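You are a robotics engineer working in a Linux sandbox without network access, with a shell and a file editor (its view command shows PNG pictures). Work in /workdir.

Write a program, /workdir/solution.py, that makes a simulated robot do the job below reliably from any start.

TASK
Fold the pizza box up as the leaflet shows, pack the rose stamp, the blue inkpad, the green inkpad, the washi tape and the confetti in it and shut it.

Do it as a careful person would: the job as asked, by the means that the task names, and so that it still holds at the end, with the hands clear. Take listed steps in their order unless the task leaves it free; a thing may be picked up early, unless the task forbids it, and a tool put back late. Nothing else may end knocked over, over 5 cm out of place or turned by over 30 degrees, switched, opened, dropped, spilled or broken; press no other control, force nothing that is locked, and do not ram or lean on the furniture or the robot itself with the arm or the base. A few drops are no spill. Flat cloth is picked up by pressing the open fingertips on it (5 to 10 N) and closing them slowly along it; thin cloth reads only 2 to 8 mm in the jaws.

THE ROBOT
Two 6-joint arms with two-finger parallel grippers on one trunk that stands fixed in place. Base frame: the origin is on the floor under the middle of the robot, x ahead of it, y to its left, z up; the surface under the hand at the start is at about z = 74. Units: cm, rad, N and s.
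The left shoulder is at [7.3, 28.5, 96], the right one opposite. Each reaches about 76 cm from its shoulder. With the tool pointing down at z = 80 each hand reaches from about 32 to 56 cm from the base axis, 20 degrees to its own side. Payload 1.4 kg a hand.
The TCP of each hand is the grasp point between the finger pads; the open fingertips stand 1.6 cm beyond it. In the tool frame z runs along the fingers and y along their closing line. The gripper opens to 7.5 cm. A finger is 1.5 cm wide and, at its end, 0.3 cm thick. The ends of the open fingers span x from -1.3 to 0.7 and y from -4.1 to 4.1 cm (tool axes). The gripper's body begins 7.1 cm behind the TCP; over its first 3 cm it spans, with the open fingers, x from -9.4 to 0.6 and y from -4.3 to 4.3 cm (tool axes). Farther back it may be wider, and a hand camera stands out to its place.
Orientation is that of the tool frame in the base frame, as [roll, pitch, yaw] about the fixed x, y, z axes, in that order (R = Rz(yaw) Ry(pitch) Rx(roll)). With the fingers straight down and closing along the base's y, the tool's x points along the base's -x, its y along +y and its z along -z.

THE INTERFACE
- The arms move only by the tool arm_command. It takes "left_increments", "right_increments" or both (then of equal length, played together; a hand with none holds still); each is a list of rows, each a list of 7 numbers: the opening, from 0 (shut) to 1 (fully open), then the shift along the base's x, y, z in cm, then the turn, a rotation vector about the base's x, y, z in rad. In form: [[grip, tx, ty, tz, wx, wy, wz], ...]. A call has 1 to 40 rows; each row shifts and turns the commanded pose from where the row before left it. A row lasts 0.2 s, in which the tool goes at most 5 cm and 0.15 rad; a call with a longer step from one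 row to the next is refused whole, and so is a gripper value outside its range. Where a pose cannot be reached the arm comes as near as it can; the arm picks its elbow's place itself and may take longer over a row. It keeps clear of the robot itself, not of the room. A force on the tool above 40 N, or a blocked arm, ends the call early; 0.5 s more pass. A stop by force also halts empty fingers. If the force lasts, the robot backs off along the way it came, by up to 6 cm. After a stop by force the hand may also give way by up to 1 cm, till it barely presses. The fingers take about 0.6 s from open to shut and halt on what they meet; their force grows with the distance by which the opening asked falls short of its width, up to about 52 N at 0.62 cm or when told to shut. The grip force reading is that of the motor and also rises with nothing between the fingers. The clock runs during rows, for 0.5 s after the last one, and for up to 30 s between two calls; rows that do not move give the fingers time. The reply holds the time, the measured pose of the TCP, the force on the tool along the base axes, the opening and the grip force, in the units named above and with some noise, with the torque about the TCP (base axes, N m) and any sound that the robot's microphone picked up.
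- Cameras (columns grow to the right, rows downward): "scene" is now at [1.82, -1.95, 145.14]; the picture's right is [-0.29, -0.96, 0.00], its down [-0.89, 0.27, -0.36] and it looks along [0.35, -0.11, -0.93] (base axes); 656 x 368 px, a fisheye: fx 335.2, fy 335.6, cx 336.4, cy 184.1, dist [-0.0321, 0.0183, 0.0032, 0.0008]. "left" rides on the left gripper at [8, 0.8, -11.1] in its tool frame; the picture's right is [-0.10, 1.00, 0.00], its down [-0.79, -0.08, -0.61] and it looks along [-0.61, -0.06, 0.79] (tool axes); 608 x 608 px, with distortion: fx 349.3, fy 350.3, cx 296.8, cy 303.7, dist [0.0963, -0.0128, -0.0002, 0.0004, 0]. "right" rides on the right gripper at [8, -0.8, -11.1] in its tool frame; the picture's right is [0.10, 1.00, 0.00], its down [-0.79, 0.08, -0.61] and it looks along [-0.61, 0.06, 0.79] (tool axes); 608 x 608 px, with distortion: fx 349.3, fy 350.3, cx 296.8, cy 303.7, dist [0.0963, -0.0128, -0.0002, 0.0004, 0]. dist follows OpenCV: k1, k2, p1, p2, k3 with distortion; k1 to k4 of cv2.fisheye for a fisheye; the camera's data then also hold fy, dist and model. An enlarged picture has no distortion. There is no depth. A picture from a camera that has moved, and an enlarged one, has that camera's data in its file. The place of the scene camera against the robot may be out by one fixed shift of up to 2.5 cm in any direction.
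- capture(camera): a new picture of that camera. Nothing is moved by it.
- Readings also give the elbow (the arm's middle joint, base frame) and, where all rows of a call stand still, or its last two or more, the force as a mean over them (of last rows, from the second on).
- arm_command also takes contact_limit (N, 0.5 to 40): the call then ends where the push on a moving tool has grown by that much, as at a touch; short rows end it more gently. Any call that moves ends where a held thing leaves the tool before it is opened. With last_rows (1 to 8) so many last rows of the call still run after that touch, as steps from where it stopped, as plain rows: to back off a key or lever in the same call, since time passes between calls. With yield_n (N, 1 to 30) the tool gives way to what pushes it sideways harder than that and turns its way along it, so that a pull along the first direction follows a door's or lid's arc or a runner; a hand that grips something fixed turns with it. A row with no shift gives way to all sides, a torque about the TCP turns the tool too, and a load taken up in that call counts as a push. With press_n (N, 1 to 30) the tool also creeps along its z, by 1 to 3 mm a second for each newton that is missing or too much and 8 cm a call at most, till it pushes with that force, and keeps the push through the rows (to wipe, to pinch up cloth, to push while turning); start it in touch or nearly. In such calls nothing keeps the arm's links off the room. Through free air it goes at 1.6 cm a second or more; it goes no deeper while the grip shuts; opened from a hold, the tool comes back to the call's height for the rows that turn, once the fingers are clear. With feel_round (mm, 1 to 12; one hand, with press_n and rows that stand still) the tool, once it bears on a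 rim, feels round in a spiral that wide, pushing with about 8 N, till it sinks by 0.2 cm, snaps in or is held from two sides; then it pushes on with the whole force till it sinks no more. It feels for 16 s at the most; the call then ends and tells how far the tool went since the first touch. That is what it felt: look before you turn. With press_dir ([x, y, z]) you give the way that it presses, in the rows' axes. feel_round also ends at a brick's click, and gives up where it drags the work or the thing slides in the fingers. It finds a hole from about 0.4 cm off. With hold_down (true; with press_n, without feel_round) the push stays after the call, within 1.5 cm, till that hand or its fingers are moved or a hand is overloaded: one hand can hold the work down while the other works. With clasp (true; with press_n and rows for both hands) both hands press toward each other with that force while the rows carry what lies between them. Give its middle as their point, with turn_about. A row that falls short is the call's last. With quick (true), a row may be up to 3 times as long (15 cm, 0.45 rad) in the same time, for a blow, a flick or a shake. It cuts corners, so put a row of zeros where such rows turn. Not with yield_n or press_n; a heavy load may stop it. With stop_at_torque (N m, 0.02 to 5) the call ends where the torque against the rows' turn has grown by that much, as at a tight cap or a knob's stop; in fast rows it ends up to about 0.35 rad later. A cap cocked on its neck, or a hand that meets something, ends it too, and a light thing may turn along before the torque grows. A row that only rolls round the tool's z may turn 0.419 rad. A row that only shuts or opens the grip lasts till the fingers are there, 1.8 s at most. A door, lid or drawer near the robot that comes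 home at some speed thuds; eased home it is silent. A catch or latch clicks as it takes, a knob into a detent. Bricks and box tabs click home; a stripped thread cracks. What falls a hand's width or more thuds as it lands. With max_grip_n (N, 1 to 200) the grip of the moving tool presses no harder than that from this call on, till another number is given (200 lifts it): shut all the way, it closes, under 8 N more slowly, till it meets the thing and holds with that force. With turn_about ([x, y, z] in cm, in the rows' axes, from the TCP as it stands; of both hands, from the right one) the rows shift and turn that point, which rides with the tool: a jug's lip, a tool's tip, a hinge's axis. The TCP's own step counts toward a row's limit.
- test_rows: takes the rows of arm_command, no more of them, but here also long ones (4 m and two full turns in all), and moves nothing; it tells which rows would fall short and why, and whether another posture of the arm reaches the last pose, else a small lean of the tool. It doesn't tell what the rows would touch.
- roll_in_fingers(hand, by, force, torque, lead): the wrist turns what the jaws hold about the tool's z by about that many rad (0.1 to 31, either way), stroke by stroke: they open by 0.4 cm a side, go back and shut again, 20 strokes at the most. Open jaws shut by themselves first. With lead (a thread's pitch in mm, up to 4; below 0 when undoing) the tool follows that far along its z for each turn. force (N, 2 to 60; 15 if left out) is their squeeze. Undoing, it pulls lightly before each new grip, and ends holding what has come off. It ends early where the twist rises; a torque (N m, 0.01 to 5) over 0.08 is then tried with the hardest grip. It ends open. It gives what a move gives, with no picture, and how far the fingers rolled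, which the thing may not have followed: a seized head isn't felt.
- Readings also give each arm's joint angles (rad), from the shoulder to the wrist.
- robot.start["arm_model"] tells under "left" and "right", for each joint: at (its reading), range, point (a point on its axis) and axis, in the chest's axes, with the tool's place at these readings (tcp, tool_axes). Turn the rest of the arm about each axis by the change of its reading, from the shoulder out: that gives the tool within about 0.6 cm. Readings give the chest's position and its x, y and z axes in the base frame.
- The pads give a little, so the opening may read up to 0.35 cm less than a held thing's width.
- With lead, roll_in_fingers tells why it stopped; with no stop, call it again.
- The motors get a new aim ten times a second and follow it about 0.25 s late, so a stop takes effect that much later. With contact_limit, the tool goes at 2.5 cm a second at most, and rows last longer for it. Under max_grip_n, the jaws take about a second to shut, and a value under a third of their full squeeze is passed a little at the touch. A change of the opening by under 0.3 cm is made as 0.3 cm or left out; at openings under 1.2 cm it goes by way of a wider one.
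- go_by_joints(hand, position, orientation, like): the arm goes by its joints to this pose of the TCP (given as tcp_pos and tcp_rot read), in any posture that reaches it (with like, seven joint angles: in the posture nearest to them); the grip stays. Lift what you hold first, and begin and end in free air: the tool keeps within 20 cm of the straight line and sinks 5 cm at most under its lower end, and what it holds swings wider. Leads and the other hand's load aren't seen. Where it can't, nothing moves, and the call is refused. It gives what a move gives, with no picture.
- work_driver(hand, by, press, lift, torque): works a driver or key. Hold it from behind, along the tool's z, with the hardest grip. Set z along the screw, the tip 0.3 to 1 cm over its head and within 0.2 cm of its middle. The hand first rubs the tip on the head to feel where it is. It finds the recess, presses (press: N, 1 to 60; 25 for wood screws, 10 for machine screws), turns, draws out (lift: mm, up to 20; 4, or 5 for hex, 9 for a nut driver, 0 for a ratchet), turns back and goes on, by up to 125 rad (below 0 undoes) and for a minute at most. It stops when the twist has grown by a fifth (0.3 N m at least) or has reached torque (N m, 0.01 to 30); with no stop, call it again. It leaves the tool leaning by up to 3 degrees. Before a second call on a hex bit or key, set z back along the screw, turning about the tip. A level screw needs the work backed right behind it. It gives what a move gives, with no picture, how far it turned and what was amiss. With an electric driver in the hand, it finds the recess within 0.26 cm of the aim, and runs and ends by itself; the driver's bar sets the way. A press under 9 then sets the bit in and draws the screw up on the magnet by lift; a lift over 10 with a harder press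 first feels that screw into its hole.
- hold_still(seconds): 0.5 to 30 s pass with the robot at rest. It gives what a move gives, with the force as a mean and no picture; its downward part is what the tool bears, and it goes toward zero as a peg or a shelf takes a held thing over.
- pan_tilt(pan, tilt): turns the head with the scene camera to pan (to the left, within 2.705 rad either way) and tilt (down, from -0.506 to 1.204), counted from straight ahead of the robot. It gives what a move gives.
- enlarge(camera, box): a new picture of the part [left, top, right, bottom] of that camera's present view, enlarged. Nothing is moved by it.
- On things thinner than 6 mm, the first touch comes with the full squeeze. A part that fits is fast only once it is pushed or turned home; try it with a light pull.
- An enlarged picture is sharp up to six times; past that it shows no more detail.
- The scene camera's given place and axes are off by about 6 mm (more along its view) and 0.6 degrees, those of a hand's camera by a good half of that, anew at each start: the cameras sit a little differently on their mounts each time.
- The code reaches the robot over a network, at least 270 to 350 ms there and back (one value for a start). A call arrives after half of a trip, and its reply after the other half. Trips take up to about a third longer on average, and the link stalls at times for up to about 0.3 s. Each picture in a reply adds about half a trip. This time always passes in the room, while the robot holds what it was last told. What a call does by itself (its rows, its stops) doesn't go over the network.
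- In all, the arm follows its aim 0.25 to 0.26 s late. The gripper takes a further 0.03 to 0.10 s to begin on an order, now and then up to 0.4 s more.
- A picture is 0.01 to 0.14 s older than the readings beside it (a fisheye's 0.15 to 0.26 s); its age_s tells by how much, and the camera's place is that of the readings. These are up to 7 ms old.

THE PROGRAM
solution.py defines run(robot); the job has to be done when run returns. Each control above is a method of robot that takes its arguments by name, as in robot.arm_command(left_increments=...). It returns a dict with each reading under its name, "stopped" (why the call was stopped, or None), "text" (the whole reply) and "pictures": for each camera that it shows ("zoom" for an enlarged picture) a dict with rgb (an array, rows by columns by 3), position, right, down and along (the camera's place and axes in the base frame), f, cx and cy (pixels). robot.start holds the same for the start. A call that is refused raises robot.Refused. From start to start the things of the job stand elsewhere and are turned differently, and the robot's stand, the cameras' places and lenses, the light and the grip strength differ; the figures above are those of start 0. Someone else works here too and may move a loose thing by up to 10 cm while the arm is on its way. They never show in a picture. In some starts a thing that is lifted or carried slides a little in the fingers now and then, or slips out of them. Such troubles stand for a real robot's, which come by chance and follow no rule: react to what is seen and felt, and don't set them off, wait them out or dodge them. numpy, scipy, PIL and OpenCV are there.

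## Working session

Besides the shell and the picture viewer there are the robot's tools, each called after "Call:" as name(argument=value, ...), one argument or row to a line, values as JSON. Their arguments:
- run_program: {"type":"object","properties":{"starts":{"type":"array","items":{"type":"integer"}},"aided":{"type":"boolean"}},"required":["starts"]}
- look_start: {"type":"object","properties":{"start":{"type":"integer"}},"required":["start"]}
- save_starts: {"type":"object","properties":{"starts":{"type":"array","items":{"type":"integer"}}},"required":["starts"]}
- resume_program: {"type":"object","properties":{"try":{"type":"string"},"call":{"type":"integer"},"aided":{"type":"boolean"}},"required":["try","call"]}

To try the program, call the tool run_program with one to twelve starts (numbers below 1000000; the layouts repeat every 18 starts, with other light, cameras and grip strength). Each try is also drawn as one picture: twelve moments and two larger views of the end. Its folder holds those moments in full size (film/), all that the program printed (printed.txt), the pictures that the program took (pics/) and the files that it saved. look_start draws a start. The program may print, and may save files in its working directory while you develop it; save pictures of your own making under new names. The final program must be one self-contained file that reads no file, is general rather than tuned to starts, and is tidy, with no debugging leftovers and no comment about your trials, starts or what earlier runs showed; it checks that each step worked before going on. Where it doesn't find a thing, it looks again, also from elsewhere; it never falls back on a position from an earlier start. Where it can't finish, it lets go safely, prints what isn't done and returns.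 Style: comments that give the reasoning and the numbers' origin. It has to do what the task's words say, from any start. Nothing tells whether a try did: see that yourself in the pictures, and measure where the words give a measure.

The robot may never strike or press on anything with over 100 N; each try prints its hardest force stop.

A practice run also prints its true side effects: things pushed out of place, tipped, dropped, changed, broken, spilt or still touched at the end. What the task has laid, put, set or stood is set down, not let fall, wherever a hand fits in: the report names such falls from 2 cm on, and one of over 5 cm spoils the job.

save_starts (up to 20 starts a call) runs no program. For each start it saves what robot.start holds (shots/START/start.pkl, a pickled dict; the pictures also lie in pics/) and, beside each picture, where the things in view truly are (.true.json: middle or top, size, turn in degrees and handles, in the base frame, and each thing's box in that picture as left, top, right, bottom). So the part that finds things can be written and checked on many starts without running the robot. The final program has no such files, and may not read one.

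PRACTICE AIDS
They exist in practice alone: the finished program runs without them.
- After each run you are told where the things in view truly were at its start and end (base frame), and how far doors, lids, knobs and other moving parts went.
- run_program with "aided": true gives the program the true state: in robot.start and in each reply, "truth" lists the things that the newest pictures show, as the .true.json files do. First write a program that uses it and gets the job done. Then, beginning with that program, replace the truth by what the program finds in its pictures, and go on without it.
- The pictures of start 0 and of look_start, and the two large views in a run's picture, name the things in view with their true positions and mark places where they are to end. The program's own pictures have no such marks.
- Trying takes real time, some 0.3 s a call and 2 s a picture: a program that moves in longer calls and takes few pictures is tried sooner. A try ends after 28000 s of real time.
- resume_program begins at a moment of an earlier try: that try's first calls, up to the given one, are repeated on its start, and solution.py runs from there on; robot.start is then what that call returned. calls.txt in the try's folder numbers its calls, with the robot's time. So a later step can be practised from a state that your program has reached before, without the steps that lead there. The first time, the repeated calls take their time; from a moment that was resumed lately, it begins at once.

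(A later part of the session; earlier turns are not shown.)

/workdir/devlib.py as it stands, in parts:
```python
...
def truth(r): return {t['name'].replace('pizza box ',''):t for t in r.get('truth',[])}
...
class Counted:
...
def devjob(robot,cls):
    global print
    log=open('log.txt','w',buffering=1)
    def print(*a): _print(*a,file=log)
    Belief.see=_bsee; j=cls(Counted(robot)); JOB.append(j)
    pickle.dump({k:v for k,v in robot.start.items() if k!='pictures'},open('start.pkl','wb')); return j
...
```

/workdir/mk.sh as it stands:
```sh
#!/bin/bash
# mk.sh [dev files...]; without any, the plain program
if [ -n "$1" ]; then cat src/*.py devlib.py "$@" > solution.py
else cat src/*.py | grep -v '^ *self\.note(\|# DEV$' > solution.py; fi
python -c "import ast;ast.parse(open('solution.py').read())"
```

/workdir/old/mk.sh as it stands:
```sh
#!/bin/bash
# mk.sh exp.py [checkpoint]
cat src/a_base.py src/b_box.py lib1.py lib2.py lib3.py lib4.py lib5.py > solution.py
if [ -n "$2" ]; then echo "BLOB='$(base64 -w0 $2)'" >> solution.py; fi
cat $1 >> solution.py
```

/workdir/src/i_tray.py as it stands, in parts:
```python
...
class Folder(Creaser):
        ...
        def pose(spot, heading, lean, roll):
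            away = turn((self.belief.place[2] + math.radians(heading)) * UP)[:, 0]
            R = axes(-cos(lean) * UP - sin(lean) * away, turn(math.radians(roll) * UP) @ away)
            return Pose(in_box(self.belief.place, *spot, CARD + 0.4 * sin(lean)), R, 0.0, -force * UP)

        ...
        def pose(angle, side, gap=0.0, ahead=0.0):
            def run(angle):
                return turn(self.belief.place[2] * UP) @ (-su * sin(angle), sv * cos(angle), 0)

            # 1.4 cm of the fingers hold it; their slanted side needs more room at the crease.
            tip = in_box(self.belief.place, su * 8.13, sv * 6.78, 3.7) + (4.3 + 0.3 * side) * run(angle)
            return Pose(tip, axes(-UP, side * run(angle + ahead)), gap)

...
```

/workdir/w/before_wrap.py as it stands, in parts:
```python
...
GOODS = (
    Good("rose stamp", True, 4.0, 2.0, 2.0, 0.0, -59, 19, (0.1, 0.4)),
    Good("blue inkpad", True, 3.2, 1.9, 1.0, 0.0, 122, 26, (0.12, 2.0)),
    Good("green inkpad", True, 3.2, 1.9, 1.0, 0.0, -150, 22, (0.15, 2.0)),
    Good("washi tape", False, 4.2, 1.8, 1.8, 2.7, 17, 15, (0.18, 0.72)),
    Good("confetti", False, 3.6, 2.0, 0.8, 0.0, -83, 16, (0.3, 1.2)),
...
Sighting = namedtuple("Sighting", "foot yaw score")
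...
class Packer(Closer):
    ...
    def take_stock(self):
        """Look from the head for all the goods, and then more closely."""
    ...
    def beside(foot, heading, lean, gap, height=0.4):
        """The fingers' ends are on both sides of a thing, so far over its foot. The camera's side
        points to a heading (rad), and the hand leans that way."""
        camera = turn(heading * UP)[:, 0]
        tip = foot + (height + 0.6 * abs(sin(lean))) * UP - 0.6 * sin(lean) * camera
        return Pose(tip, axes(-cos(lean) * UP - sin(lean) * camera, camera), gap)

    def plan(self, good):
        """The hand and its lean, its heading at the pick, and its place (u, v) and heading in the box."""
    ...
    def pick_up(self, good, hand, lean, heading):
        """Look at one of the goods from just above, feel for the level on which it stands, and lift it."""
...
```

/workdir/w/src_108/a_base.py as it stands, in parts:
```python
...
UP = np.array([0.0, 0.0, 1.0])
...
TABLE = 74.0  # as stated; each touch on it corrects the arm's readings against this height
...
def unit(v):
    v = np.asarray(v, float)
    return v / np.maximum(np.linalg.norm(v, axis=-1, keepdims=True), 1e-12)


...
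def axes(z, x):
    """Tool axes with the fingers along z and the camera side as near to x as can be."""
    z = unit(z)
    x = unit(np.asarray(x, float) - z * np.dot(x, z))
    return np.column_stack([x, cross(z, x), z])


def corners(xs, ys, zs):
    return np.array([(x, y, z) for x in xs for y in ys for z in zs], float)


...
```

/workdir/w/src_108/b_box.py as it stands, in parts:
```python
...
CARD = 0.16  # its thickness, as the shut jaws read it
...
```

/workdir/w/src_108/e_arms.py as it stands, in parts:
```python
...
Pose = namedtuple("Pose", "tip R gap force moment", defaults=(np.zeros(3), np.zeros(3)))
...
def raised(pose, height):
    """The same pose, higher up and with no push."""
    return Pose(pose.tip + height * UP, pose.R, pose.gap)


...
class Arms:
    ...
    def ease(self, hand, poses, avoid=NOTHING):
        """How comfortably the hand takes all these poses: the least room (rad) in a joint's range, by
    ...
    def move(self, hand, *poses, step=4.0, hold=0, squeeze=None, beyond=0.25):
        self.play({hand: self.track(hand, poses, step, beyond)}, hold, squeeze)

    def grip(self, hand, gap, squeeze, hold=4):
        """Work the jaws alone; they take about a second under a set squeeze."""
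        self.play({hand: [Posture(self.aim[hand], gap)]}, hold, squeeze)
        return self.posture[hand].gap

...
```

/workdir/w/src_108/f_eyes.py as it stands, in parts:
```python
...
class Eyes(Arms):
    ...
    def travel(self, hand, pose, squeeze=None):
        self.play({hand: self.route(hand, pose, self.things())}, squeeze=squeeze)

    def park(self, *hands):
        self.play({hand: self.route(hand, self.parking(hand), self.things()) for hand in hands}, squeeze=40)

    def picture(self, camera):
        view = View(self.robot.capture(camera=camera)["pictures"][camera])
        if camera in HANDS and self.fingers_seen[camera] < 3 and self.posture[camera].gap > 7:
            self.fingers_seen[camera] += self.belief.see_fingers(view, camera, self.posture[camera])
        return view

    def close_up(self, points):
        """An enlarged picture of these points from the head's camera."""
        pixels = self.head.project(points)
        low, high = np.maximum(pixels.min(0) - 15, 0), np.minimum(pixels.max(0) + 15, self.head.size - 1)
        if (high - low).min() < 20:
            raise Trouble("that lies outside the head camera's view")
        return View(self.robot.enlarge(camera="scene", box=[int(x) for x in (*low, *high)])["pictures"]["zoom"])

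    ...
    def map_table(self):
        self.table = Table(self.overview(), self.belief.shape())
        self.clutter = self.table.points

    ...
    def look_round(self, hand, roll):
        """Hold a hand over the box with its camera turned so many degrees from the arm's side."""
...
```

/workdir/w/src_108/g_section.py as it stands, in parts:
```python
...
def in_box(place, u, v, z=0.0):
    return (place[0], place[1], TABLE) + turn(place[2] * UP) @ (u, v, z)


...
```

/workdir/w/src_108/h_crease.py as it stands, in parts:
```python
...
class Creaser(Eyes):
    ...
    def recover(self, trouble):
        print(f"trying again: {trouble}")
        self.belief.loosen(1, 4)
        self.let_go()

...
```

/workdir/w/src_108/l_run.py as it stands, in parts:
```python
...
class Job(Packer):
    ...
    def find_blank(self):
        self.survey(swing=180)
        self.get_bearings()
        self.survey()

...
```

View /workdir/w/m.png

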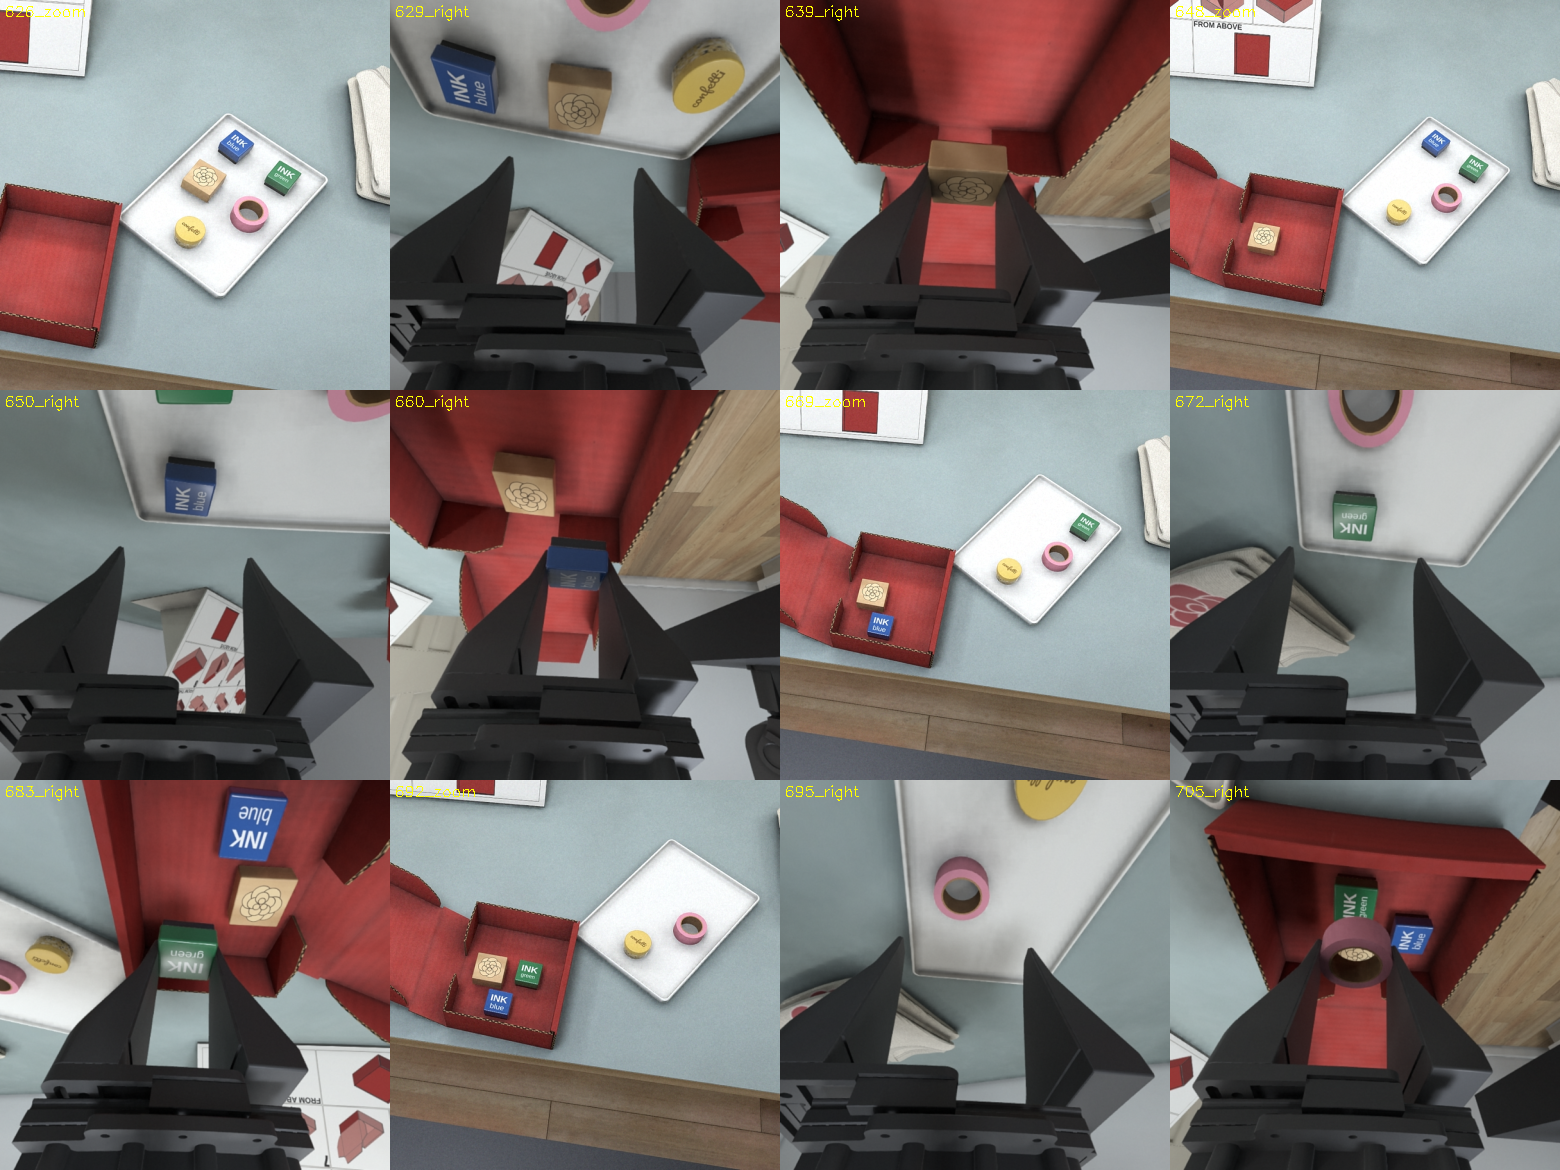

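```bash
cd /workdir && cat src/c_vision.py | sed -n 1,273p
```

```text
# ---------------------------------------------------------------- pictures

class View:
    """A picture with its camera; R's columns are the picture's right, down and along."""

    def __init__(self, picture):
        self.rgb = picture["rgb"]
        self.p = np.array(picture["position"], float)
        u, _, vt = np.linalg.svd(np.column_stack([picture[k] for k in ("right", "down", "along")]))
        self.R = u @ vt
        self.f = np.array([picture["f"], picture.get("fy", picture["f"])], float)
        self.c = np.array([picture["cx"], picture["cy"]], float)
        self.model, self.dist = picture.get("model"), picture.get("dist")
        self.size = np.array(self.rgb.shape[1::-1])
        self.hidden = np.zeros(self.rgb.shape[:2], np.uint8)  # where the robot is in the way

    def project(self, points):
        X, Y, Z = np.moveaxis((np.asarray(points, float) - self.p) @ self.R, -1, 0)
        if self.model == "fisheye":
            r = np.maximum(np.hypot(X, Y), 1e-9)
            t = np.arctan2(r, Z)
            k = self.dist
            scale = t * (1 + k[0] * t**2 + k[1] * t**4 + k[2] * t**6 + k[3] * t**8) / r
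            x, y = X * scale, Y * scale
        else:
            Z = np.maximum(Z, 0.3)
            x, y = X / Z, Y / Z
            if self.model == "radial":
                k1, k2, p1, p2, k3 = self.dist
                r2 = np.minimum(x * x + y * y, 2.0)  # the polynomial holds only within the picture
                s = 1 + k1 * r2 + k2 * r2**2 + k3 * r2**3
                x, y = (x * s + 2 * p1 * x * y + p2 * (r2 + 2 * x * x),
                        y * s + p1 * (r2 + 2 * y * y) + 2 * p2 * x * y)
        return np.stack([x, y], -1) * self.f + self.c

    def hide(self, points, margin):
        """Mark the convex part with these corners, and a margin in pixels, as hidden."""
        points = points[(points - self.p) @ self.R[:, 2] > 1.5]
        if len(points) > 2:
            hull = cv2.convexHull(np.clip(self.project(points), -3000, 3000).astype(np.int32))
            cv2.fillPoly(self.hidden, [hull], 1)
            cv2.polylines(self.hidden, [hull], True, 1, 2 * margin)

    def shows(self, pixels):
        """Which of these pixels lie in the picture, and clear of the robot."""
        inside = ((pixels > 4) & (pixels < self.size - 5)).all(-1)
        x, y = np.moveaxis(np.clip(pixels, 0, self.size - 1).astype(int), -1, 0)
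        return inside & (self.hidden[y, x] == 0)


def redness(rgb):
    """0.45 to 0.65 on the card in light or shade, under 0.15 on its cut edges and on all else nearby."""
    return (rgb[..., 0] - rgb[..., 1]) / (rgb[..., 0] + rgb[..., 1] + 12)


class Edges:
    """The steps in a picture that have red card on their redder side, filed by place and direction."""

    TURNED = 45.0  # a step turned by one rad is as unlike as one that lies this many pixels away
    KIND = 10.0  # and so much for card against card in place of card against something else

    def __init__(self, view):
        rgb = cv2.GaussianBlur(view.rgb.astype(np.float32), (0, 0), 1.1)
        excess = rgb[..., 0] - rgb[..., 1]
        level = (cv2.dilate(excess, np.ones((7, 7))).clip(0) + 40) / 150  # steps in the shade count as much
        gx, gy = (cv2.Sobel(excess, cv2.CV_32F, *order) / level for order in ((1, 0), (0, 1)))
        y, x = np.nonzero(cv2.Canny(gx.astype(np.int16), gy.astype(np.int16), 20, 36, L2gradient=True))
        down = -unit(np.c_[gx[y, x], gy[y, x]])
        place = np.c_[x, y].astype(float)
        red = redness(rgb)
        inner, outer = (ndimage.map_coordinates(red, (place + s * down).T[::-1], order=1, mode="nearest")
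                        for s in (-2.5, 2.5))
        keep = (inner > 0.27) & view.shows(place)
        self.place, self.down = place[keep], down[keep]
        contrast = np.clip(1.3 * (1 - outer[keep] / inner[keep]), 0, 1)
        self.tree = cKDTree(np.c_[self.place, self.TURNED * self.down, self.KIND * contrast])

    def match(self, pixels, normals, contrast):
        """For each expected step, the offset to the likest one seen and how unlike it is otherwise."""
        if len(self.place) == 0 or len(pixels) == 0:
            return np.zeros(len(pixels)), np.full(len(pixels), 1e3)
        far, k = self.tree.query(np.c_[pixels, self.TURNED * normals, self.KIND * contrast])
        either = np.flatnonzero(contrast == 0)  # between two faces of card either one may be the brighter
        far2, k2 = self.tree.query(np.c_[pixels, -self.TURNED * normals, contrast][either])
        better = far2 < far[either]
        far[either[better]], k[either[better]] = far2[better], k2[better]
        offset = dots(self.place[k] - pixels, normals)
        return offset, np.sqrt(np.maximum(far**2 - offset**2, 0))


def expected_edges(shape, view):
    """The steps that a shape should show: panel, point, direction across (away from the red), contrast.

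    A face's outline shows against the room, against its own pale cut edge, or by a change of
    shade against another panel. A cut edge's far border shows where card lies behind it."""
    point, out, normal = shape.rim()
    ray = unit(point - view.p)
    facing = -dots(normal, ray)
    strip = RIM_CUT & (-dots(out, ray) > 0.3)
    near = np.sign(facing)[:, None] * normal
    across = unit(np.cross(np.cross(normal, out), ray))
    across *= np.sign(dots(across, np.where(strip[:, None], -near, out)))[:, None]
    seen = view.shows(view.project(point)) & (ray @ view.R[:, 2] > 0.3)
    first, second = np.flatnonzero(seen & (strip | (np.abs(facing) > 0.12))), np.flatnonzero(seen & strip)
    both, sign = np.r_[first, second], np.r_[np.ones(len(first)), -np.ones(len(second))][:, None]
    point, across = point[both] + sign * near[both] * CARD / 2, sign * across[both]
    panel, strip, rows = RIM_PANEL[both], strip[both], np.arange(len(both))

    inner, outer = shape.hits(view.p, point - 0.2 * across), shape.hits(view.p, point + 0.25 * across)
    outer[rows, panel] = np.inf
    inner_gap, outer_gap = inner.min(1), outer.min(1)
    red_inside = np.isfinite(inner_gap) & ((inner.argmin(1) == panel) | (strip & (inner_gap > -0.3)))
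    other = shape.R[outer.argmin(1), :, 2]
    shaded = (outer_gap > -0.8) & ((np.abs(dots(other, normal[both])) < 0.8) | (outer_gap > 1.5))
    bare = np.isinf(outer_gap)
    keep = red_inside & (bare | np.where(strip, outer_gap > 0.6, shaded))
    contrast = np.where(bare, 1.0, np.where(strip, 0.7, 0.0))
    along = np.cross(normal, out)[both]
    return panel[keep], point[keep], across[keep], along[keep], contrast[keep]


Match = namedtuple("Match", "offset unlike weight slopes panel pixels across")


def match_shape(shape, view, edges):
    """Lay a shape over a picture. For each expected step: the offset to the one seen and its
    unlikeness (cm), a weight, and how the step moves with a shift and a turn (rad) of the whole
    and with each crease (degrees)."""
    panel, point, across, along, contrast = expected_edges(shape, view)
    pixels = view.project(point)
    spread = np.stack([(view.project(point + 0.01 * e) - pixels) * 100 for e in np.eye(3)], -1)
    run, step = np.einsum("nij,nj->ni", spread, along), np.einsum("nij,nj->ni", spread, across)
    normals = unit(run[:, ::-1] * (1, -1))
    normals *= np.sign(dots(normals, step))[:, None]
    scale = np.maximum(dots(normals, step), 1e-3)  # pixels a cm
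    offset, unlike = edges.match(pixels, normals, contrast)
    slope = np.einsum("ni,nij->nj", normals, spread) / scale[:, None]
    pivots = np.einsum("kij,kj->ki", shape.R, PIVOTS) + shape.t
    creases = np.einsum("kij,kj->ki", shape.R, CREASES)
    moment = np.cross(point, slope)
    by_crease = (moment @ creases.T + slope @ np.cross(pivots, creases).T) * CARRIED[panel] * math.pi / 180
    weight = np.minimum(np.linalg.norm(run, axis=1) / scale, 1) * np.where(contrast > 0, 1, 0.4)
    slopes = np.c_[slope, np.cross(point - shape.t[0], slope), by_crease]
    return Match(offset / scale, np.maximum(unlike - 9, 0) / scale, weight, slopes,
                 panel, pixels, normals / scale[:, None])


def shared_weights(m):
    """The weights of a match, shared out where several expected steps claim the same one in the picture."""
    apart = m.pixels[None] - m.pixels[:, None]
    across, along = (np.abs(np.einsum("ijk,ik->ij", apart, way)) for way in (m.across, m.across[:, ::-1] * (1, -1)))
    parallel = unit(m.across) @ unit(m.across).T > 0.7
    same = parallel * np.clip(2 - across / 0.2, 0, 1) * np.clip(1 - along / RIM_STEP, 0, 1)
    return m.weight / np.maximum(same @ m.weight, 1)


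def finger_end(view, guess):
    """The pixel of a finger's end near a guess, or None unless it stands dark against a light ground."""
    x, y = np.round(guess).astype(int) - (30, 30)
    light = cv2.GaussianBlur(view.rgb[y:y + 75, x:x + 61].max(2).astype(np.float32), (0, 0), 0.7)
    light = cv2.resize(light, None, fx=4, fy=4, interpolation=cv2.INTER_LINEAR)
    finger, ground = np.percentile(light[-60:], 20), np.percentile(light[:120], 15)
    if ground < finger + 35:
        return None
    labels, _ = ndimage.label(light < (finger + ground) / 2)
    dark = labels == np.bincount(labels[-1], minlength=2)[1:].argmax() + 1
    top = dark.any(1).argmax()
    if top == 0 or not 20 < dark[top + 16].sum() < 56:  # 4 pixels down it is about 9 wide
        return None
    return np.array([x + np.nonzero(dark[top:top + 16])[1].mean() / 4, y + top / 4]) - 0.375


CELL = 0.4  # cm a pixel of the map of the table
MAP_X, MAP_Y = np.arange(8, 84, CELL), np.arange(-60, 80, CELL)


def cells(points):
    """Column and row of the map for places on the table."""
    return (np.asarray(points)[..., 1::-1] - (MAP_Y[0], MAP_X[0])) / CELL


def from_above(view, height=0.0):
    """The picture laid flat on a level at this height over the table, and where it shows anything."""
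    pixels = view.project(np.stack(np.broadcast_arrays(MAP_X[:, None], MAP_Y, TABLE + height), -1))
    flat = cv2.remap(view.rgb, pixels.astype(np.float32), None, cv2.INTER_LINEAR)
    return flat.astype(np.float32), view.shows(pixels)


def silhouette(shape, view):
    """The cells of the map that the box covers as this camera sees it."""
    mask = np.zeros((len(MAP_X), len(MAP_Y)), np.uint8)
    for k in range(len(NAMES)):
        rays = shape.outline(k) - view.p
        cv2.fillPoly(mask, [np.round(cells(view.p + rays * (TABLE - view.p[2]) / rays[:, 2:])).astype(np.int32)], 1)
    return mask


def distance_to(mask):
    return ndimage.distance_transform_edt(mask == 0) * CELL


def search_box(view, angles, yaws):
    """The place where the box's silhouette covers most red and has least of it round it."""
    flat, shown = from_above(view)
    red = np.where(redness(flat) > 0.28, 1, -1).astype(np.float32) * shown
    middle = len(MAP_X) // 2, len(MAP_Y) // 2 - 30  # about where the box is worked on
    best = -np.inf, None
    for yaw in yaws:
        stamp = silhouette(Shape((MAP_X[middle[0]], MAP_Y[middle[1]], yaw), angles), view).astype(np.float32)
        stamp = 2 * stamp - cv2.dilate(stamp, np.ones((9, 9)))
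        score = cv2.filter2D(red, -1, stamp, anchor=middle[::-1], borderType=cv2.BORDER_CONSTANT)
        row, column = np.unravel_index(score.argmax(), score.shape)
        best = max(best, (score.max(), (MAP_X[row], MAP_Y[column], yaw)), key=lambda found: found[0])
    return best[1]


class Table:
    """How far the table reaches, and what stands on it besides the box: tray, leaflet and shirts."""

    def __init__(self, view, shape):
        flat, shown = from_above(view)
        tone = np.log(cv2.GaussianBlur(flat, (0, 0), 1) + 5)
        tone = np.dstack([tone[..., 0] - tone[..., 1], tone[..., 0]])  # how warm, and how bright in red
        from_box = distance_to(silhouette(shape, view))
        box = from_box < 1.0

        # The table's own tone is a smooth function of the place, fitted to the cells that are like it.
        x, y = np.meshgrid(np.linspace(-1, 1, len(MAP_X)), np.linspace(-1, 1, len(MAP_Y)), indexing="ij")
        terms = np.dstack([np.ones_like(x), x, y, x * x, x * y, y * y])
        off = tone - np.median(tone[shown & ~box & (from_box < 6)], 0)
        for _ in range(4):
            like = shown & ~box & (np.abs(off) < (0.035, 0.15)).all(2)
            off = tone - terms @ np.linalg.lstsq(terms[like], tone[like], rcond=None)[0]
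        plain = shown & (np.abs(off) < (0.06, 0.45)).all(2)
        labels, _ = ndimage.label(ndimage.binary_opening(plain | box, iterations=3))
        bare = np.argwhere(labels == np.bincount(labels[box]).argmax())[:, ::-1].astype(np.int32)
        table = cv2.fillConvexPoly(np.zeros(box.shape, np.uint8), cv2.convexHull(bare), 1) > 0

        # White is about 0.08 warmer than the table and 0.25 brighter; half of that parts the two.
        things = table & shown & ~box & (np.abs(off[..., 0]) / 0.08 + off[..., 1] / 0.25 > 1)
        things = ndimage.binary_opening(ndimage.binary_fill_holes(things), iterations=2)
        labels, count = ndimage.label(things)
        points = []
        for k in range(1, count + 1):
            part = labels == k
            if part.sum() * CELL**2 < 40:
                things &= ~part
            elif part[-1].any() and np.ptp(MAP_Y[part.any(0)]) > 35:
                # The leaflet, 42 by 30 cm, leans back at 60 degrees from its near edge.
                columns = np.flatnonzero(part.any(0))[::3]
                foot = np.c_[MAP_X[part[:, columns].argmax(0)], MAP_Y[columns], np.full(len(columns), TABLE)]
                points += [foot + up * np.array([cos(60), 0, sin(60)]) for up in np.arange(0, 30, 1.5)]
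            else:
                rows, columns = np.nonzero(part[::3, ::3])
                heights = np.where(distance_to(~part)[3 * rows, 3 * columns] < 2, TRAY_RIM, GOODS_TOP)
                points.append(np.c_[MAP_X[3 * rows], MAP_Y[3 * columns], TABLE + heights])
        self.points = np.vstack(points + [np.empty((0, 3))])
        self.free = distance_to(things) - distance_to(~things)
        self.inside = distance_to(~table) - distance_to(table)

    def colour(self, view):
        """The bare table's colour in a picture."""
        flat, shown = from_above(view)
        bare = shown & (self.free > 1.5) & (self.inside > 2) & (redness(flat) < 0.1)
        if bare.sum() < 30:
            raise Trouble("no bare table is in view")
        return np.median(flat[bare], 0)

    @staticmethod
    def lookup(field, points):
        return ndimage.map_coordinates(field, np.moveaxis(cells(points), -1, 0)[::-1], order=1, mode="nearest")
```

```bash
cd /workdir && cat src/f_eyes.py; cat devlib.py; cat x15.py; cat lib.py
```

```text
# ---------------------------------------------------------------- looking

class Eyes(Arms):
    """Takes pictures and keeps the belief in step with them."""

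    HEAD_POSES = ((0.15, 1.1), (0.4, 1.05), (-0.15, 1.15))  # pan and tilt; the first shows the whole work

    def __init__(self, robot):
        super().__init__(robot)
        self.fingers_seen = dict.fromkeys(HANDS, 0)
        self.table = None
        self.head = None  # the head's camera, as a view of the whole table

    def things(self):
        return np.vstack([self.belief.shape().points(), self.clutter])

    def travel(self, hand, pose, squeeze=None):
        self.play({hand: self.route(hand, pose, self.things())}, squeeze=squeeze)

    def park(self, *hands):
        self.play({hand: self.route(hand, self.parking(hand), self.things()) for hand in hands}, squeeze=40)

    def picture(self, camera):
        view = View(self.robot.capture(camera=camera)["pictures"][camera])
        if camera in HANDS and self.fingers_seen[camera] < 3 and self.posture[camera].gap > 7:
            self.fingers_seen[camera] += self.belief.see_fingers(view, camera, self.posture[camera])
        return view

    def close_up(self, points):
        """An enlarged picture of these points from the head's camera."""
        pixels = self.head.project(points)
        low, high = np.maximum(pixels.min(0) - 15, 0), np.minimum(pixels.max(0) + 15, self.head.size - 1)
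        if (high - low).min() < 20:
            raise Trouble("that lies outside the head camera's view")
        return View(self.robot.enlarge(camera="scene", box=[int(x) for x in (*low, *high)])["pictures"]["zoom"])

    def overview(self):
        """The whole table from the head."""
        self.head = self.picture("scene")
        self.belief.camera(self.head, "scene", self.posture)
        return self.head

    def see_from_head(self, share=0.55):
        return self.belief.see(self.close_up(self.belief.shape().points()), "scene", self.posture, share)

    def find_box(self, swing, share):
        """Search the whole table for the box, turned by up to so many degrees from what is believed."""
        belief = self.belief
        yaws = (belief.place[2] + np.radians(np.arange(-swing, swing + 1, 5)) + math.pi) % (2 * math.pi) - math.pi
        belief.put_box(search_box(self.overview(), belief.angles, yaws))
        return self.see_from_head(share)

    def in_any_of(self, states, fit):
        """Fit the box with its creases as believed, or else near the angles of each of these states.
        The best fit is kept; False if there is none."""
        belief = self.belief
        before, fits = belief.memory(), []
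        for state in states or [{}]:
            for name, angle in state.items():
                belief.expect(name, angle, 9)
            if fit():
                fits.append((belief.score, belief.memory()))
            belief.recall(before)
        if fits:
            belief.recall(max(fits, key=lambda found: found[0])[1])
        return bool(fits)

    def map_table(self):
        self.table = Table(self.overview(), self.belief.shape())
        self.clutter = self.table.points

    def survey(self, *states, swing=50):
        """With the arms out of the way, find the box and map what else is on the table."""
        self.park(*HANDS)
        for pan, tilt in self.HEAD_POSES:
            self.read(self.robot.pan_tilt(pan=pan, tilt=tilt))
            self.read(self.robot.hold_still(seconds=0.5))
            if self.in_any_of(states, lambda: self.find_box(swing, 0.65 if states else 0.55)):
                return self.map_table()
            self.belief.relax(np.maximum(2 * self.belief.doubt, 3), folded=-90)
            swing = 180
        raise GiveUp("the box can't be found")

    def inspect(self, *states):
        """Take the arms away and look at the whole box, whose creases creep and whose place may have changed."""
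        self.park(*HANDS)
        self.belief.relax(5)
        if not self.in_any_of(states, lambda: self.see_from_head(0.7)):
            self.survey(*states)

    def see(self, hand, share=0.55):
        """Fit the box to a picture from a hand at rest; if it isn't where it was, search near there."""
        view = self.picture(hand)
        p, R = view.p, view.R
        for doubt in (2, 6):
            self.belief.relax(doubt)
            if self.belief.see(view, hand, self.posture, share):
                return True
            view.p, view.R = p, R
            self.belief.loosen(2, 6)
        return False

    def look(self, hand, share=0.55):
        self.trim(hand)
        if not self.see(hand, share):
            raise Trouble(f"the {hand} hand doesn't see the box where it should be")

    def look_round(self, hand, roll):
        """Hold a hand over the box with its camera turned so many degrees from the arm's side."""
        middle = np.array([*self.belief.place[:2], TABLE])
        outward = unit((middle - self.chains[hand].points[0]) * (1, 1, 0))
        camera = turn(math.radians(roll) * UP) @ -outward

        def pose(back, lean):
            return Pose(middle - back * outward + 3 * camera + 12 * UP,
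                        axes(sin(lean) * outward - cos(lean) * UP, camera), OPEN)

        options = [(back, lean) for back in (0, 5, 10, 15) for lean in (0, 20, 35)]
        self.travel(hand, pose(*self.choose(hand, options, lambda o: [pose(*o)], self.belief.shape().points(), 0.2)))

    def get_bearings(self):
        """Each hand looks at the blank from a few sides, which shows most of its arm's errors."""
        for hand, rolls in (("left", (0, 70, -70)), ("right", (0, 50, -50))):
            seen = 0
            for roll in rolls:
                self.look_round(hand, roll)
                self.trim(hand)
                seen += self.see(hand)
            self.park(hand)
            if seen < 2:
                raise Trouble(f"the {hand} hand doesn't see the blank")


import pickle,time,sys,glob
np.set_printoptions(precision=2,suppress=True,linewidth=200)
TN={'left side':'sideL','right side':'sideR','left front ear':'earFL','right front ear':'earFR','left back ear':'earBL','right back ear':'earBR','front wall':'front','wall top':'top','inner wall':'inner','back wall':'back','lid':'lid','lid flap':'flap','left lid wing':'wingL','right lid wing':'wingR'}
def truth(r): return {t['name'].replace('pizza box ',''):t for t in r.get('truth',[])}
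def tangles(r): return {TN[n]:t['now'] for n,t in truth(r).items() if n in TN}
def tplace(r):
    b=truth(r).get('pizza box'); return None if b is None else np.array([*b['centre'][:2],np.radians(b['yaw'])])
def overlay(view,shape,edges=True):
    im=np.ascontiguousarray(view.rgb[:,:,::-1]).copy(); im[view.hidden>0]//=2
    e=Edges(view)
    if edges: im[e.place[:,1].astype(int),e.place[:,0].astype(int)]=(255,120,0)
    panel,point,across,along,contrast=expected_edges(shape,view)
    for q,c in zip(view.project(point),contrast): cv2.circle(im,tuple((q*16).astype(int).tolist()),26,(0,255,0) if c==1 else (0,255,255) if c>0 else (255,255,255),-1,cv2.LINE_AA,4)
    return im
def sheet(ims,cols=3,size=608,out='w/m.png'):
    ims=[cv2.resize(i,None,fx=size/max(i.shape[:2]),fy=size/max(i.shape[:2]),interpolation=cv2.INTER_AREA) for i in ims]
    H=max(i.shape[0] for i in ims);W=max(i.shape[1] for i in ims); cols=min(cols,len(ims)); M=np.zeros((-(-len(ims)//cols)*H,cols*W,3),np.uint8)
    for k,i in enumerate(ims): M[k//cols*H:k//cols*H+i.shape[0],k%cols*W:k%cols*W+i.shape[1]]=i
    cv2.imwrite(out,M)
def label(im,t): cv2.putText(im,t,(4,im.shape[0]-8),0,.6,(0,255,255),2); return im
def _f(x):
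    if isinstance(x,(float,np.floating)): return f'{x:.2f}'.rstrip('0').rstrip('.')
    if isinstance(x,(np.ndarray,list,tuple)): return '['+' '.join(_f(y) for y in x)+']'
    return str(x)
LAST={}
def _note(s,*what):
    T=tangles(s.reply); LAST.update(T); p=tplace(s.reply)
    print(f"{s.reply['time']:.0f}/{NCALL[0]}",' '.join(_f(w) for w in what),'|',' '.join(f'{k}={a:.0f}' for k,a in LAST.items() if k in FOCUS),'' if p is None else _f(np.round(p*[1,1,57.3],1))+' z'+_f(float(truth(s.reply)['pizza box']['centre'][2])))
FOCUS=set()
Arms.note=_note; LAST_EASE=[0]
_pic=Eyes.picture
def _picture(s,camera):
    rb=s.robot; cap=rb.capture
    class W:
        def capture(_,**k):
            r=cap(**k); s.reply=dict(s.reply,truth=r.get('truth',[])); return r
    s.robot=W()
    try: return _pic(s,camera)
    finally: s.robot=rb
Eyes.picture=_picture
_cu=Eyes.close_up
def _close_up(s,pts):
    rb=s.robot
    class W:
        def enlarge(_,**k):
            r=rb.enlarge(**k); s.reply=dict(s.reply,truth=r.get('truth',[])); return r
    s.robot=W()
    try: return _cu(s,pts)
    finally: s.robot=rb
Eyes.close_up=_close_up
_see=Belief.see; SEES=[]
def _bsee(b,view,camera,post,*a):
    prior=(b.x.copy(),b.P.copy(),b.angles.copy(),b.doubt.copy(),dict(b.last_posture)); raw=(view.p.copy(),view.R.copy())
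    ok=_see(b,view,camera,post,*a); j=JOB[0]; T=tangles(j.reply); p=tplace(j.reply)
    err={k:round(b.angle(k)-a) for k,a in T.items() if abs(b.angle(k)-a)>5}
    n=len(SEES); SEES.append(1)
    if not ok or err or VERBOSE: print(f'   see#{n} {camera} {ok} {_f(np.round([*b.fit,b.score]))}',err or '', '' if p is None else _f(np.round((b.place-p)*[1,1,57.3],1)))
    cv2.imwrite(f'see{n:03d}.jpg',label(overlay(view,b.shape()),f'{n} {camera} {ok}'),[cv2.IMWRITE_JPEG_QUALITY,80])
    pickle.dump(dict(prior=prior,raw=raw,view={k:v for k,v in view.__dict__.items() if k not in('rgb','hidden')},png=cv2.imencode('.png',view.rgb)[1],camera=camera,post={h:tuple(q) for h,q in post.items()},angles=T,place=p),open(f'see{n:03d}.pkl','wb'))
    return ok
_play=Arms.play
def _dplay(s,tracks,*a,**k):
    try: return _play(s,tracks,*a,**k)
    except Trouble as t:
        import inspect as I
        h=list(tracks)[0]
        print('  STOP in',' < '.join(f'{f.function}:{f.lineno}' for f in I.stack()[1:5]),'rows',len(tracks[h]),'tip',_f(s.pose(h).tip),'z',_f(s.pose(h).R[:,2]),'F',s.reply[h+'_contact_force'],'q',_f(s.posture[h].q),'call',NCALL[0],[l[:200] for l in s.reply['text'].splitlines() if 'reach' in l])
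        raise
Arms.play=_dplay
NCALL=[0]
class Counted:
    def __init__(s,rb): s.rb=rb; s.start=rb.start; s.Refused=rb.Refused
    def __getattr__(s,n):
        f=getattr(s.rb,n)
        def g(**k): NCALL[0]+=1; return f(**k)
        return g
JOB=[]; VERBOSE=False
_print=print
def devjob(robot,cls):
    global print
    log=open('log.txt','w',buffering=1)
    def print(*a): _print(*a,file=log)
    Belief.see=_bsee; j=cls(Counted(robot)); JOB.append(j)
    pickle.dump({k:v for k,v in robot.start.items() if k!='pictures'},open('start.pkl','wb')); return j
_inspect=Eyes.inspect
def _dinspect(s,*a):
    _inspect(s,*a); b=s.belief
    pickle.dump(dict(belief=(b.x,b.P,b.angles,b.doubt,b.last_posture),arms=(s.bias,s.aim,s.sent,s.slip,s.gap),heard=s.heard,fixed=b.fixed,extra={k:getattr(s,k) for k in getattr(s,'KEEP',())}),open(f'ck{NCALL[0]}.pkl','wb'))
Eyes.inspect=_dinspect
def resumed(robot,cls,run,call,see=None):
    robot.start={**pickle.load(open(f'/workdir/runs/{run}/start.pkl','rb')),**robot.start}
    j=devjob(robot,cls); b=j.belief; NCALL[0]=call; j.fingers_seen=dict.fromkeys(HANDS,3)
    if see is None:
        d=pickle.load(open(f'/workdir/runs/{run}/ck{call}.pkl','rb')); b.x,b.P,b.angles,b.doubt,b.last_posture=d['belief']; j.bias,j.aim,j.sent,j.slip,j.gap=d['arms']; j.heard=d['heard']; b.fixed=d.get('fixed',b.fixed)
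        for k,v in d['extra'].items(): setattr(j,k,v)
    else: b.x,b.P,b.angles,b.doubt,b.last_posture=pickle.load(open(f'/workdir/runs/{run}/see{see:03d}.pkl','rb'))['prior']
    j.table=Table(j.overview(),b.shape()); j.clutter=j.table.points; j.inspect(); return j
def guarded(f):
    def run(robot):
        import traceback
        try: f(robot)
        except Exception: print(traceback.format_exc())
    return run
def snap(j,name,cam='scene'):
    v=j.close_up(j.belief.shape().points()) if cam=='scene' else j.picture(cam)
    cv2.imwrite(f'snap_{name}.jpg',label(np.ascontiguousarray(v.rgb[:,:,::-1]),name))
VERBOSE=False; SQ=[5]
@guarded
def run(robot):
    robot.start={**pickle.load(open('/workdir/shots/119/start.pkl','rb')),**robot.start}
    j=devjob(robot,Job); b=j.belief
    b.fix(j.LOCKED)
    for n,a in dict(earBL=88,earBR=88,wingL=88,wingR=88,back=28,lid=1,flap=43).items(): b.expect(n,a,5)
    FOCUS.update({'top','inner','lid'})
    j.survey(); j.get_bearings(); j.survey()
    j.swing_lid(); j.hold_ajar(0,j.AJAR)
    down, plane = j.on_top(90, 0), j.at_back().plane
    j.move("left", *[down._replace(tip=down.tip + way @ plane) for way in np.array([(-0.7, 6), (-6, 12)])], step=2)
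    shut=j.is_shut(); print('shut?',shut)
    if shut or b.angle('back')>75: return
    for SQ[0],goal in ((5,(41,12,.3)),(5,(37,-3,-.35)),(5,(38.5,6,-.03))):
        j.attempt(j.carry,'sideL',np.array(goal)); j.note('CARRIED',goal,b.place)
    j.see_through(j.shut); j.note('END')
import glob as _g
for _p in sorted(_g.glob('/workdir/src/*.py'))+['/workdir/devlib.py']: exec(compile(open(_p).read(),_p,'exec'))
fm=_f
def resee(f,prep=None,share=.55):
    import os
    d=pickle.load(open(f,'rb')); st=pickle.load(open(os.path.dirname(f)+'/start.pkl','rb'))
    b=Belief({h:Chain(st,h) for h in HANDS}); b.x,b.P,b.angles,b.doubt,b.last_posture=d['prior']
    v=View.__new__(View); v.__dict__=dict(d['view']); v.rgb=cv2.imdecode(d['png'],1); v.hidden=np.zeros(v.rgb.shape[:2],np.uint8); v.p,v.R=d['raw']
    if prep: prep(b,d)
    t=time.process_time(); ok=b.see(v,d['camera'],{h:Posture(*q) for h,q in d['post'].items()},share); t=time.process_time()-t
    return ok,b,v,d,{k:round(b.angle(k)-a,1) for k,a in d['angles'].items() if abs(b.angle(k)-a)>2.5},t
```

```bash
cd /workdir && cat > x16.py <<'E'
VERBOSE=False
@guarded
def run(robot):
    j=devjob(robot,Job); b=j.belief
    j.find_blank(); j.map_table(); j.take_stock()
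    mid=in_box(b.place,0,0); k=0
    for rep in range(2):
      for i,good in enumerate(GOODS):
        try:
            if rep:
                t=TR.get(good.name); 
                j.stock[good]=Sighting(np.array([*t['centre'][:2],TABLE+CARD]),math.radians(t['yaw']),1)
                found=j.stock[good]; heading=max((j.ease('right',[j.beside(found.foot,h,0,6.5)]),h) for h in found.yaw+np.radians([0,90,180,270]))[1]
                j.travel('right',j.beside(found.foot,heading,0,7,7)); j.move('right',j.beside(found.foot,heading,0,7,0.5),step=2); j.grip('right',0,15,6); j.move('right',j.beside(found.foot,heading,0,0,8))
            else:
                hand,lean,heading,*berth=j.plan(good); j.pick_up(good,'right',lean,heading); j.carrying=False
            spot=mid+np.array([(-3,7,-3,8,16)[i],(6,6,-3,-3,2)[i],0])
            z=unit(np.array([.75,.6,-.25])); pose=Pose(spot+9*UP,axes(z,UP),0)
            j.move('right',raised(j.pose('right'),8)); j.move('right',raised(pose,8),pose,beyond=.6)
            cv2.imwrite(f'held{rep}{i}.jpg',j.close_up(spot+corners((-6,6),(-6,6),(5,13))).rgb[:,:,::-1])
            j.grip('right',7,40); j.move('right',raised(pose._replace(gap=7),10),beyond=.6); j.park('right')
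            v=j.close_up(mid+corners((-14,24),(-16,16),(0,))); cv2.imwrite(f'drop{rep}{i}.jpg',v.rgb[:,:,::-1]); TR=truth(j.reply)
            print(good.name,{k:v for k,v in TR.get(good.name,{}).items() if k!='box'})
        except Trouble as t:
            print('trouble',t); j.carrying=False; j.recover(t)
      j.look_round('right',0); j.picture('right'); j.park('right')
E
./mk.sh x16.py; grep -n "def recover" -A22 src/*.py; grep -n "def let_go" -A22 src/*.py
```

```text
src/h_crease.py:275:    def recover(self, trouble):
src/h_crease.py-276-        print(f"trying again: {trouble}")
src/h_crease.py-277-        self.belief.loosen(1, 4)
src/h_crease.py-278-        self.let_go()
src/h_crease.py-279-
src/h_crease.py-280-    def attempt(self, work, *what):
src/h_crease.py-281-        """Try a piece of work, and look at what has come of it."""
src/h_crease.py-282-        try:
src/h_crease.py-283-            work(*what)
src/h_crease.py-284-        except Trouble as trouble:
src/h_crease.py-285-            self.recover(trouble)
src/h_crease.py-286-        self.inspect()
src/h_crease.py-287-
src/h_crease.py-288-
src/h_crease.py:261:    def let_go(self):
src/h_crease.py-262-        """Open the jaws a little and draw the hands up from whatever they are at."""
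src/h_crease.py-263-        for hand in sorted(HANDS, key=lambda hand: -self.pose(hand).tip[2]):
src/h_crease.py-264-            here = self.pose(hand)._replace(gap=min(WIDE, self.posture[hand].gap + 2))
src/h_crease.py-265-            if np.linalg.norm(self.things() - here.tip, axis=1).min() < 6:
src/h_crease.py-266-                way = (TABLE + 9 - here.tip[2]) * UP if here.tip[2] < TABLE + 6 else -4 * here.R[:, 2]
src/h_crease.py-267-                rising = [Pose(here.tip + share * way, here.R, min(WIDE, here.gap + 2 * share))
src/h_crease.py-268-                          for share in (0.25, 0.5, 0.75, 1)]
src/h_crease.py-269-                for poses in ([here], rising, rising[-1:]):
src/h_crease.py-270-                    try:
src/h_crease.py-271-                        self.move(hand, *poses, step=2, hold=2, squeeze=40, beyond=math.pi)
src/h_crease.py-272-                    except Trouble as trouble:
src/h_crease.py-273-                        print(f"while letting go: {trouble}")
src/h_crease.py-274-
src/h_crease.py-275-    def recover(self, trouble):
src/h_crease.py-276-        print(f"trying again: {trouble}")
src/h_crease.py-277-        self.belief.loosen(1, 4)
src/h_crease.py-278-        self.let_go()
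src/h_crease.py-279-
src/h_crease.py-280-    def attempt(self, work, *what):
src/h_crease.py-281-        """Try a piece of work, and look at what has come of it."""
src/h_crease.py-282-        try:
src/h_crease.py-283-            work(*what)
```

Call:
run_program(
  starts=[126],
  aided=true,
)

```text
start 126: the program ran to its end; ended at 152 s after 86 calls; force stops 0; side effects: kit stamp was dropped, not set down; kit confetti was dropped, not set down; kit ink blue was dropped, not set down; kit ink green was dropped, not set down; rose stamp was let fall 11 cm into its place; blue inkpad was let fall 13 cm into its place; picture: runs/109_start126/film.png
truly, at the start (base frame, cm): pizza box middle [31.7, 3.2, 74.1], turned -16.0 degrees; rose stamp middle [39.5, -20.6, 75.4], turned -85.0 degrees; pizza box inside top [31.8, 3.3, 74.2], turned -16.0 degrees; blue inkpad middle [46.7, -20.4, 75.3], turned -94.0 degrees; green inkpad middle [46.7, -27.6, 75.3], turned -86.0 degrees; washi tape middle [39.5, -27.7, 75.3], turned -90.0 degrees; confetti middle [32.3, -24.0, 75.4], turned -90.0 degrees; pizza box front wall middle [29.0, -6.1, 74.1], turned to -0.0 degrees (shut 90.0, open 0.0); pizza box wall top middle [28.2, -8.8, 74.1], turned to -0.0 degrees (shut 90.0, open 0.0); pizza box left front ear middle [18.8, -3.1, 74.1], turned to -0.0 degrees (shut 90.0, open 0.0); pizza box left side middle [21.4, 6.2, 74.1], turned to -0.0 degrees (shut 90.0, open 0.0); pizza box inner wall middle [27.5, -11.5, 74.1], turned to -0.0 degrees (shut 90.0, open 0.0); gift goods tray middle [39.5, -24.0, 74.6], turned -90.0 degrees; pizza box right front ear middle [39.3, -9.1, 74.1], turned to -0.0 degrees (shut 90.0, open 0.0); pizza box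 right side middle [42.0, 0.2, 74.1], turned to -0.0 degrees (shut 90.0, open 0.0); pizza box back wall middle [34.4, 12.4, 74.1], turned to -0.0 degrees (shut 90.0, open 0.0)
truly, at the end (base frame, cm): pizza box middle [31.7, 3.2, 74.1], turned -16.0 degrees; rose stamp middle [42.3, -20.7, 75.4], turned -132.0 degrees; pizza box inside top [31.8, 3.3, 74.3], turned -16.0 degrees; blue inkpad middle [47.7, -22.9, 75.3], turned -91.0 degrees; green inkpad middle [45.0, -26.8, 75.3], turned -122.0 degrees; washi tape middle [39.5, -27.7, 75.3], turned -90.0 degrees; confetti middle [34.1, -13.4, 75.2], turned -34.0 degrees; folded cream t-shirt middle [51.2, -55.5, 77.1], turned -89.0 degrees; pizza box lid flap middle [39.4, 29.7, 74.1], turned to 0.0 degrees (shut 90.0, open 0.0); pizza box left lid wing middle [27.8, 24.3, 74.1], turned to 0.0 degrees (shut 90.0, open 0.0); folded cream t-shirt middle [51.5, -55.1, 75.0], turned -91.0 degrees; gift goods tray middle [39.5, -24.0, 74.6], turned -90.0 degrees; pizza box lid middle [37.0, 21.3, 74.1], turned to 0.0 degrees (shut 90.0, open 0.0); pizza box left back ear middle [24.1, 15.4, 74.1], turned to 0.0 degrees (shut 90.0, open 0.0)
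truly, parts that move: pizza box front wall turns from 90 (shut) to 0 (open) degrees: -0 at the start, -0 to -0 on the way, -0 at the end; pizza box wall top turns from 90 (shut) to 0 (open) degrees: -0 at the start, -0 to -0 on the way, 0 at the end; pizza box left front ear turns from 90 (shut) to 0 (open) degrees: -0 at the start, -0 to -0 on the way, -0 at the end; pizza box left side turns from 90 (shut) to 0 (open) degrees: -0 at the start, -0 to -0 on the way, -0 at the end; pizza box inner wall turns from 90 (shut) to 0 (open) degrees: -0 at the start, -0 to -0 on the way, 0 at the end; pizza box right front ear turns from 90 (shut) to 0 (open) degrees: -0 at the start, -0 to -0 on the way, 0 at the end; pizza box right side turns from 90 (shut) to 0 (open) degrees: -0 at the start, -0 to -0 on the way, 0 at the end; pizza box back wall turns from 90 (shut) to 0 (open) degrees: -0 at the start, -0 to -0 on the way, 0 at the end
```

```bash
cd /workdir && cat runs/109_start126/log.txt | cut -c1-260 | tail -50; ls runs/109_start126/*.jpg | grep -v see
```

```text
0/0 RESYNC left [0 0 0 0 0 0] [0 0 0 0 0 0] True |  [31.7 3.2 -16] z74.1
0/0 RESYNC right [0 0 0 0 0 0] [0 0 0 0 0 0] True |  [31.7 3.2 -16] z74.1
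51/31 stock [rose  [39.4 -20.9] 0.95] [blue  [46.4 -20.7] 0.88] [green [46.4 -27.9] 0.92] [washi [39.3 -28] 0.82] [confe [32.1 -24.2] 0.94] |  [31.7 3.2 -16] z74.1
51/31 plan rose stamp right 0 [-0.3 3] -90 [0.27 4.82] 0.14 |  [31.7 3.2 -16] z74.1
59/33 sight [-0.3 -0 0] 6 0.9 |  [31.7 3.2 -16] z74.1
64/36 touch [-0.24 -0.05 -0.23] |  [31.7 3.2 -16] z74.1
67/38 sight [-0.1 0.2 0] 6 0.9 |  [31.7 3.2 -16] z74.1
72/40 grip 3.98 |  [31.7 3.2 -16] z74.1
trouble the right hand can't reach [28.6  9.  91. ]
trying again: the right hand can't reach [28.6  9.  91. ]
75/42 plan blue inkpad right 12 [-4.9 2.5] 0 [0.45 3.09] 0.17 |  [31.7 3.2 -16] z74.1
79/44 sight [-0.3 -0.2 0] 87 0.89 |  [31.7 3.2 -16] z74.1
85/47 touch [-0.17 -0.07 -0.12] |  [31.7 3.2 -16] z74.1
87/49 sight [-0.2 -0.2 0] 87 0.9 |  [31.7 3.2 -16] z74.1
92/51 grip 3.16 |  [31.7 3.2 -16] z74.1
trouble the right hand can't reach [38.6  9.  91. ]
trying again: the right hand can't reach [38.6  9.  91. ]
95/53 plan green inkpad right 12 [-4.9 -2.3] 0 [0.45 3.19] 0.07 |  [31.7 3.2 -16] z74.1
97/55 sight [-0.5 -0.2 0] 3 0.89 |  [31.7 3.2 -16] z74.1
102/58 touch [-0.12 0.07 -0.06] |  [31.7 3.2 -16] z74.1
104/60 sight [-0.4 -0.2 0] 3 0.9 |  [31.7 3.2 -16] z74.1
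110/62 grip 3.16 |  [31.7 3.2 -16] z74.1
trouble the right hand can't reach [28.6  0.  91. ]
trying again: the right hand can't reach [28.6  0.  91. ]
113/64 plan washi tape right 0 [0.6 -2.4] -90 [0.32 1.57] 0.16 |  [31.7 3.2 -16] z74.1
116/66 sight [-0.6 0.2 0] 0 0.77 |  [31.7 3.2 -16] z74.1
122/69 touch [0.3 0.05 1.58] |  [31.7 3.2 -16] z74.1
trouble the right hand met no surface where it should have
trying again: the right hand met no surface where it should have
127/72 plan confetti right 0 [4.8 1.2] 0 [0.35 2.09] 0.07 |  [31.7 3.2 -16] z74.1
129/74 sight [-0.6 0.2 0] 0 0.93 |  [31.7 3.2 -16] z74.1
134/77 touch [-0.12 -0.02 -0.06] |  [31.7 3.2 -16] z74.1
136/79 sight [-0.4 0.2 0] 0 0.95 |  [31.7 3.2 -16] z74.1
141/81 grip 3.47 |  [31.7 3.2 -16] z74.1
trouble the right hand can't reach [47.6  5.  91. ]
trying again: the right hand can't reach [47.6  5.  91. ]
Traceback (most recent call last):
  File "solution.py", line 2591, in run
    try: f(robot)
         ~^^^^^^^
  File "solution.py", line 2607, in run
    t=TR.get(good.name);
      ^^
UnboundLocalError: cannot access local variable 'TR' where it is not associated with a value
```

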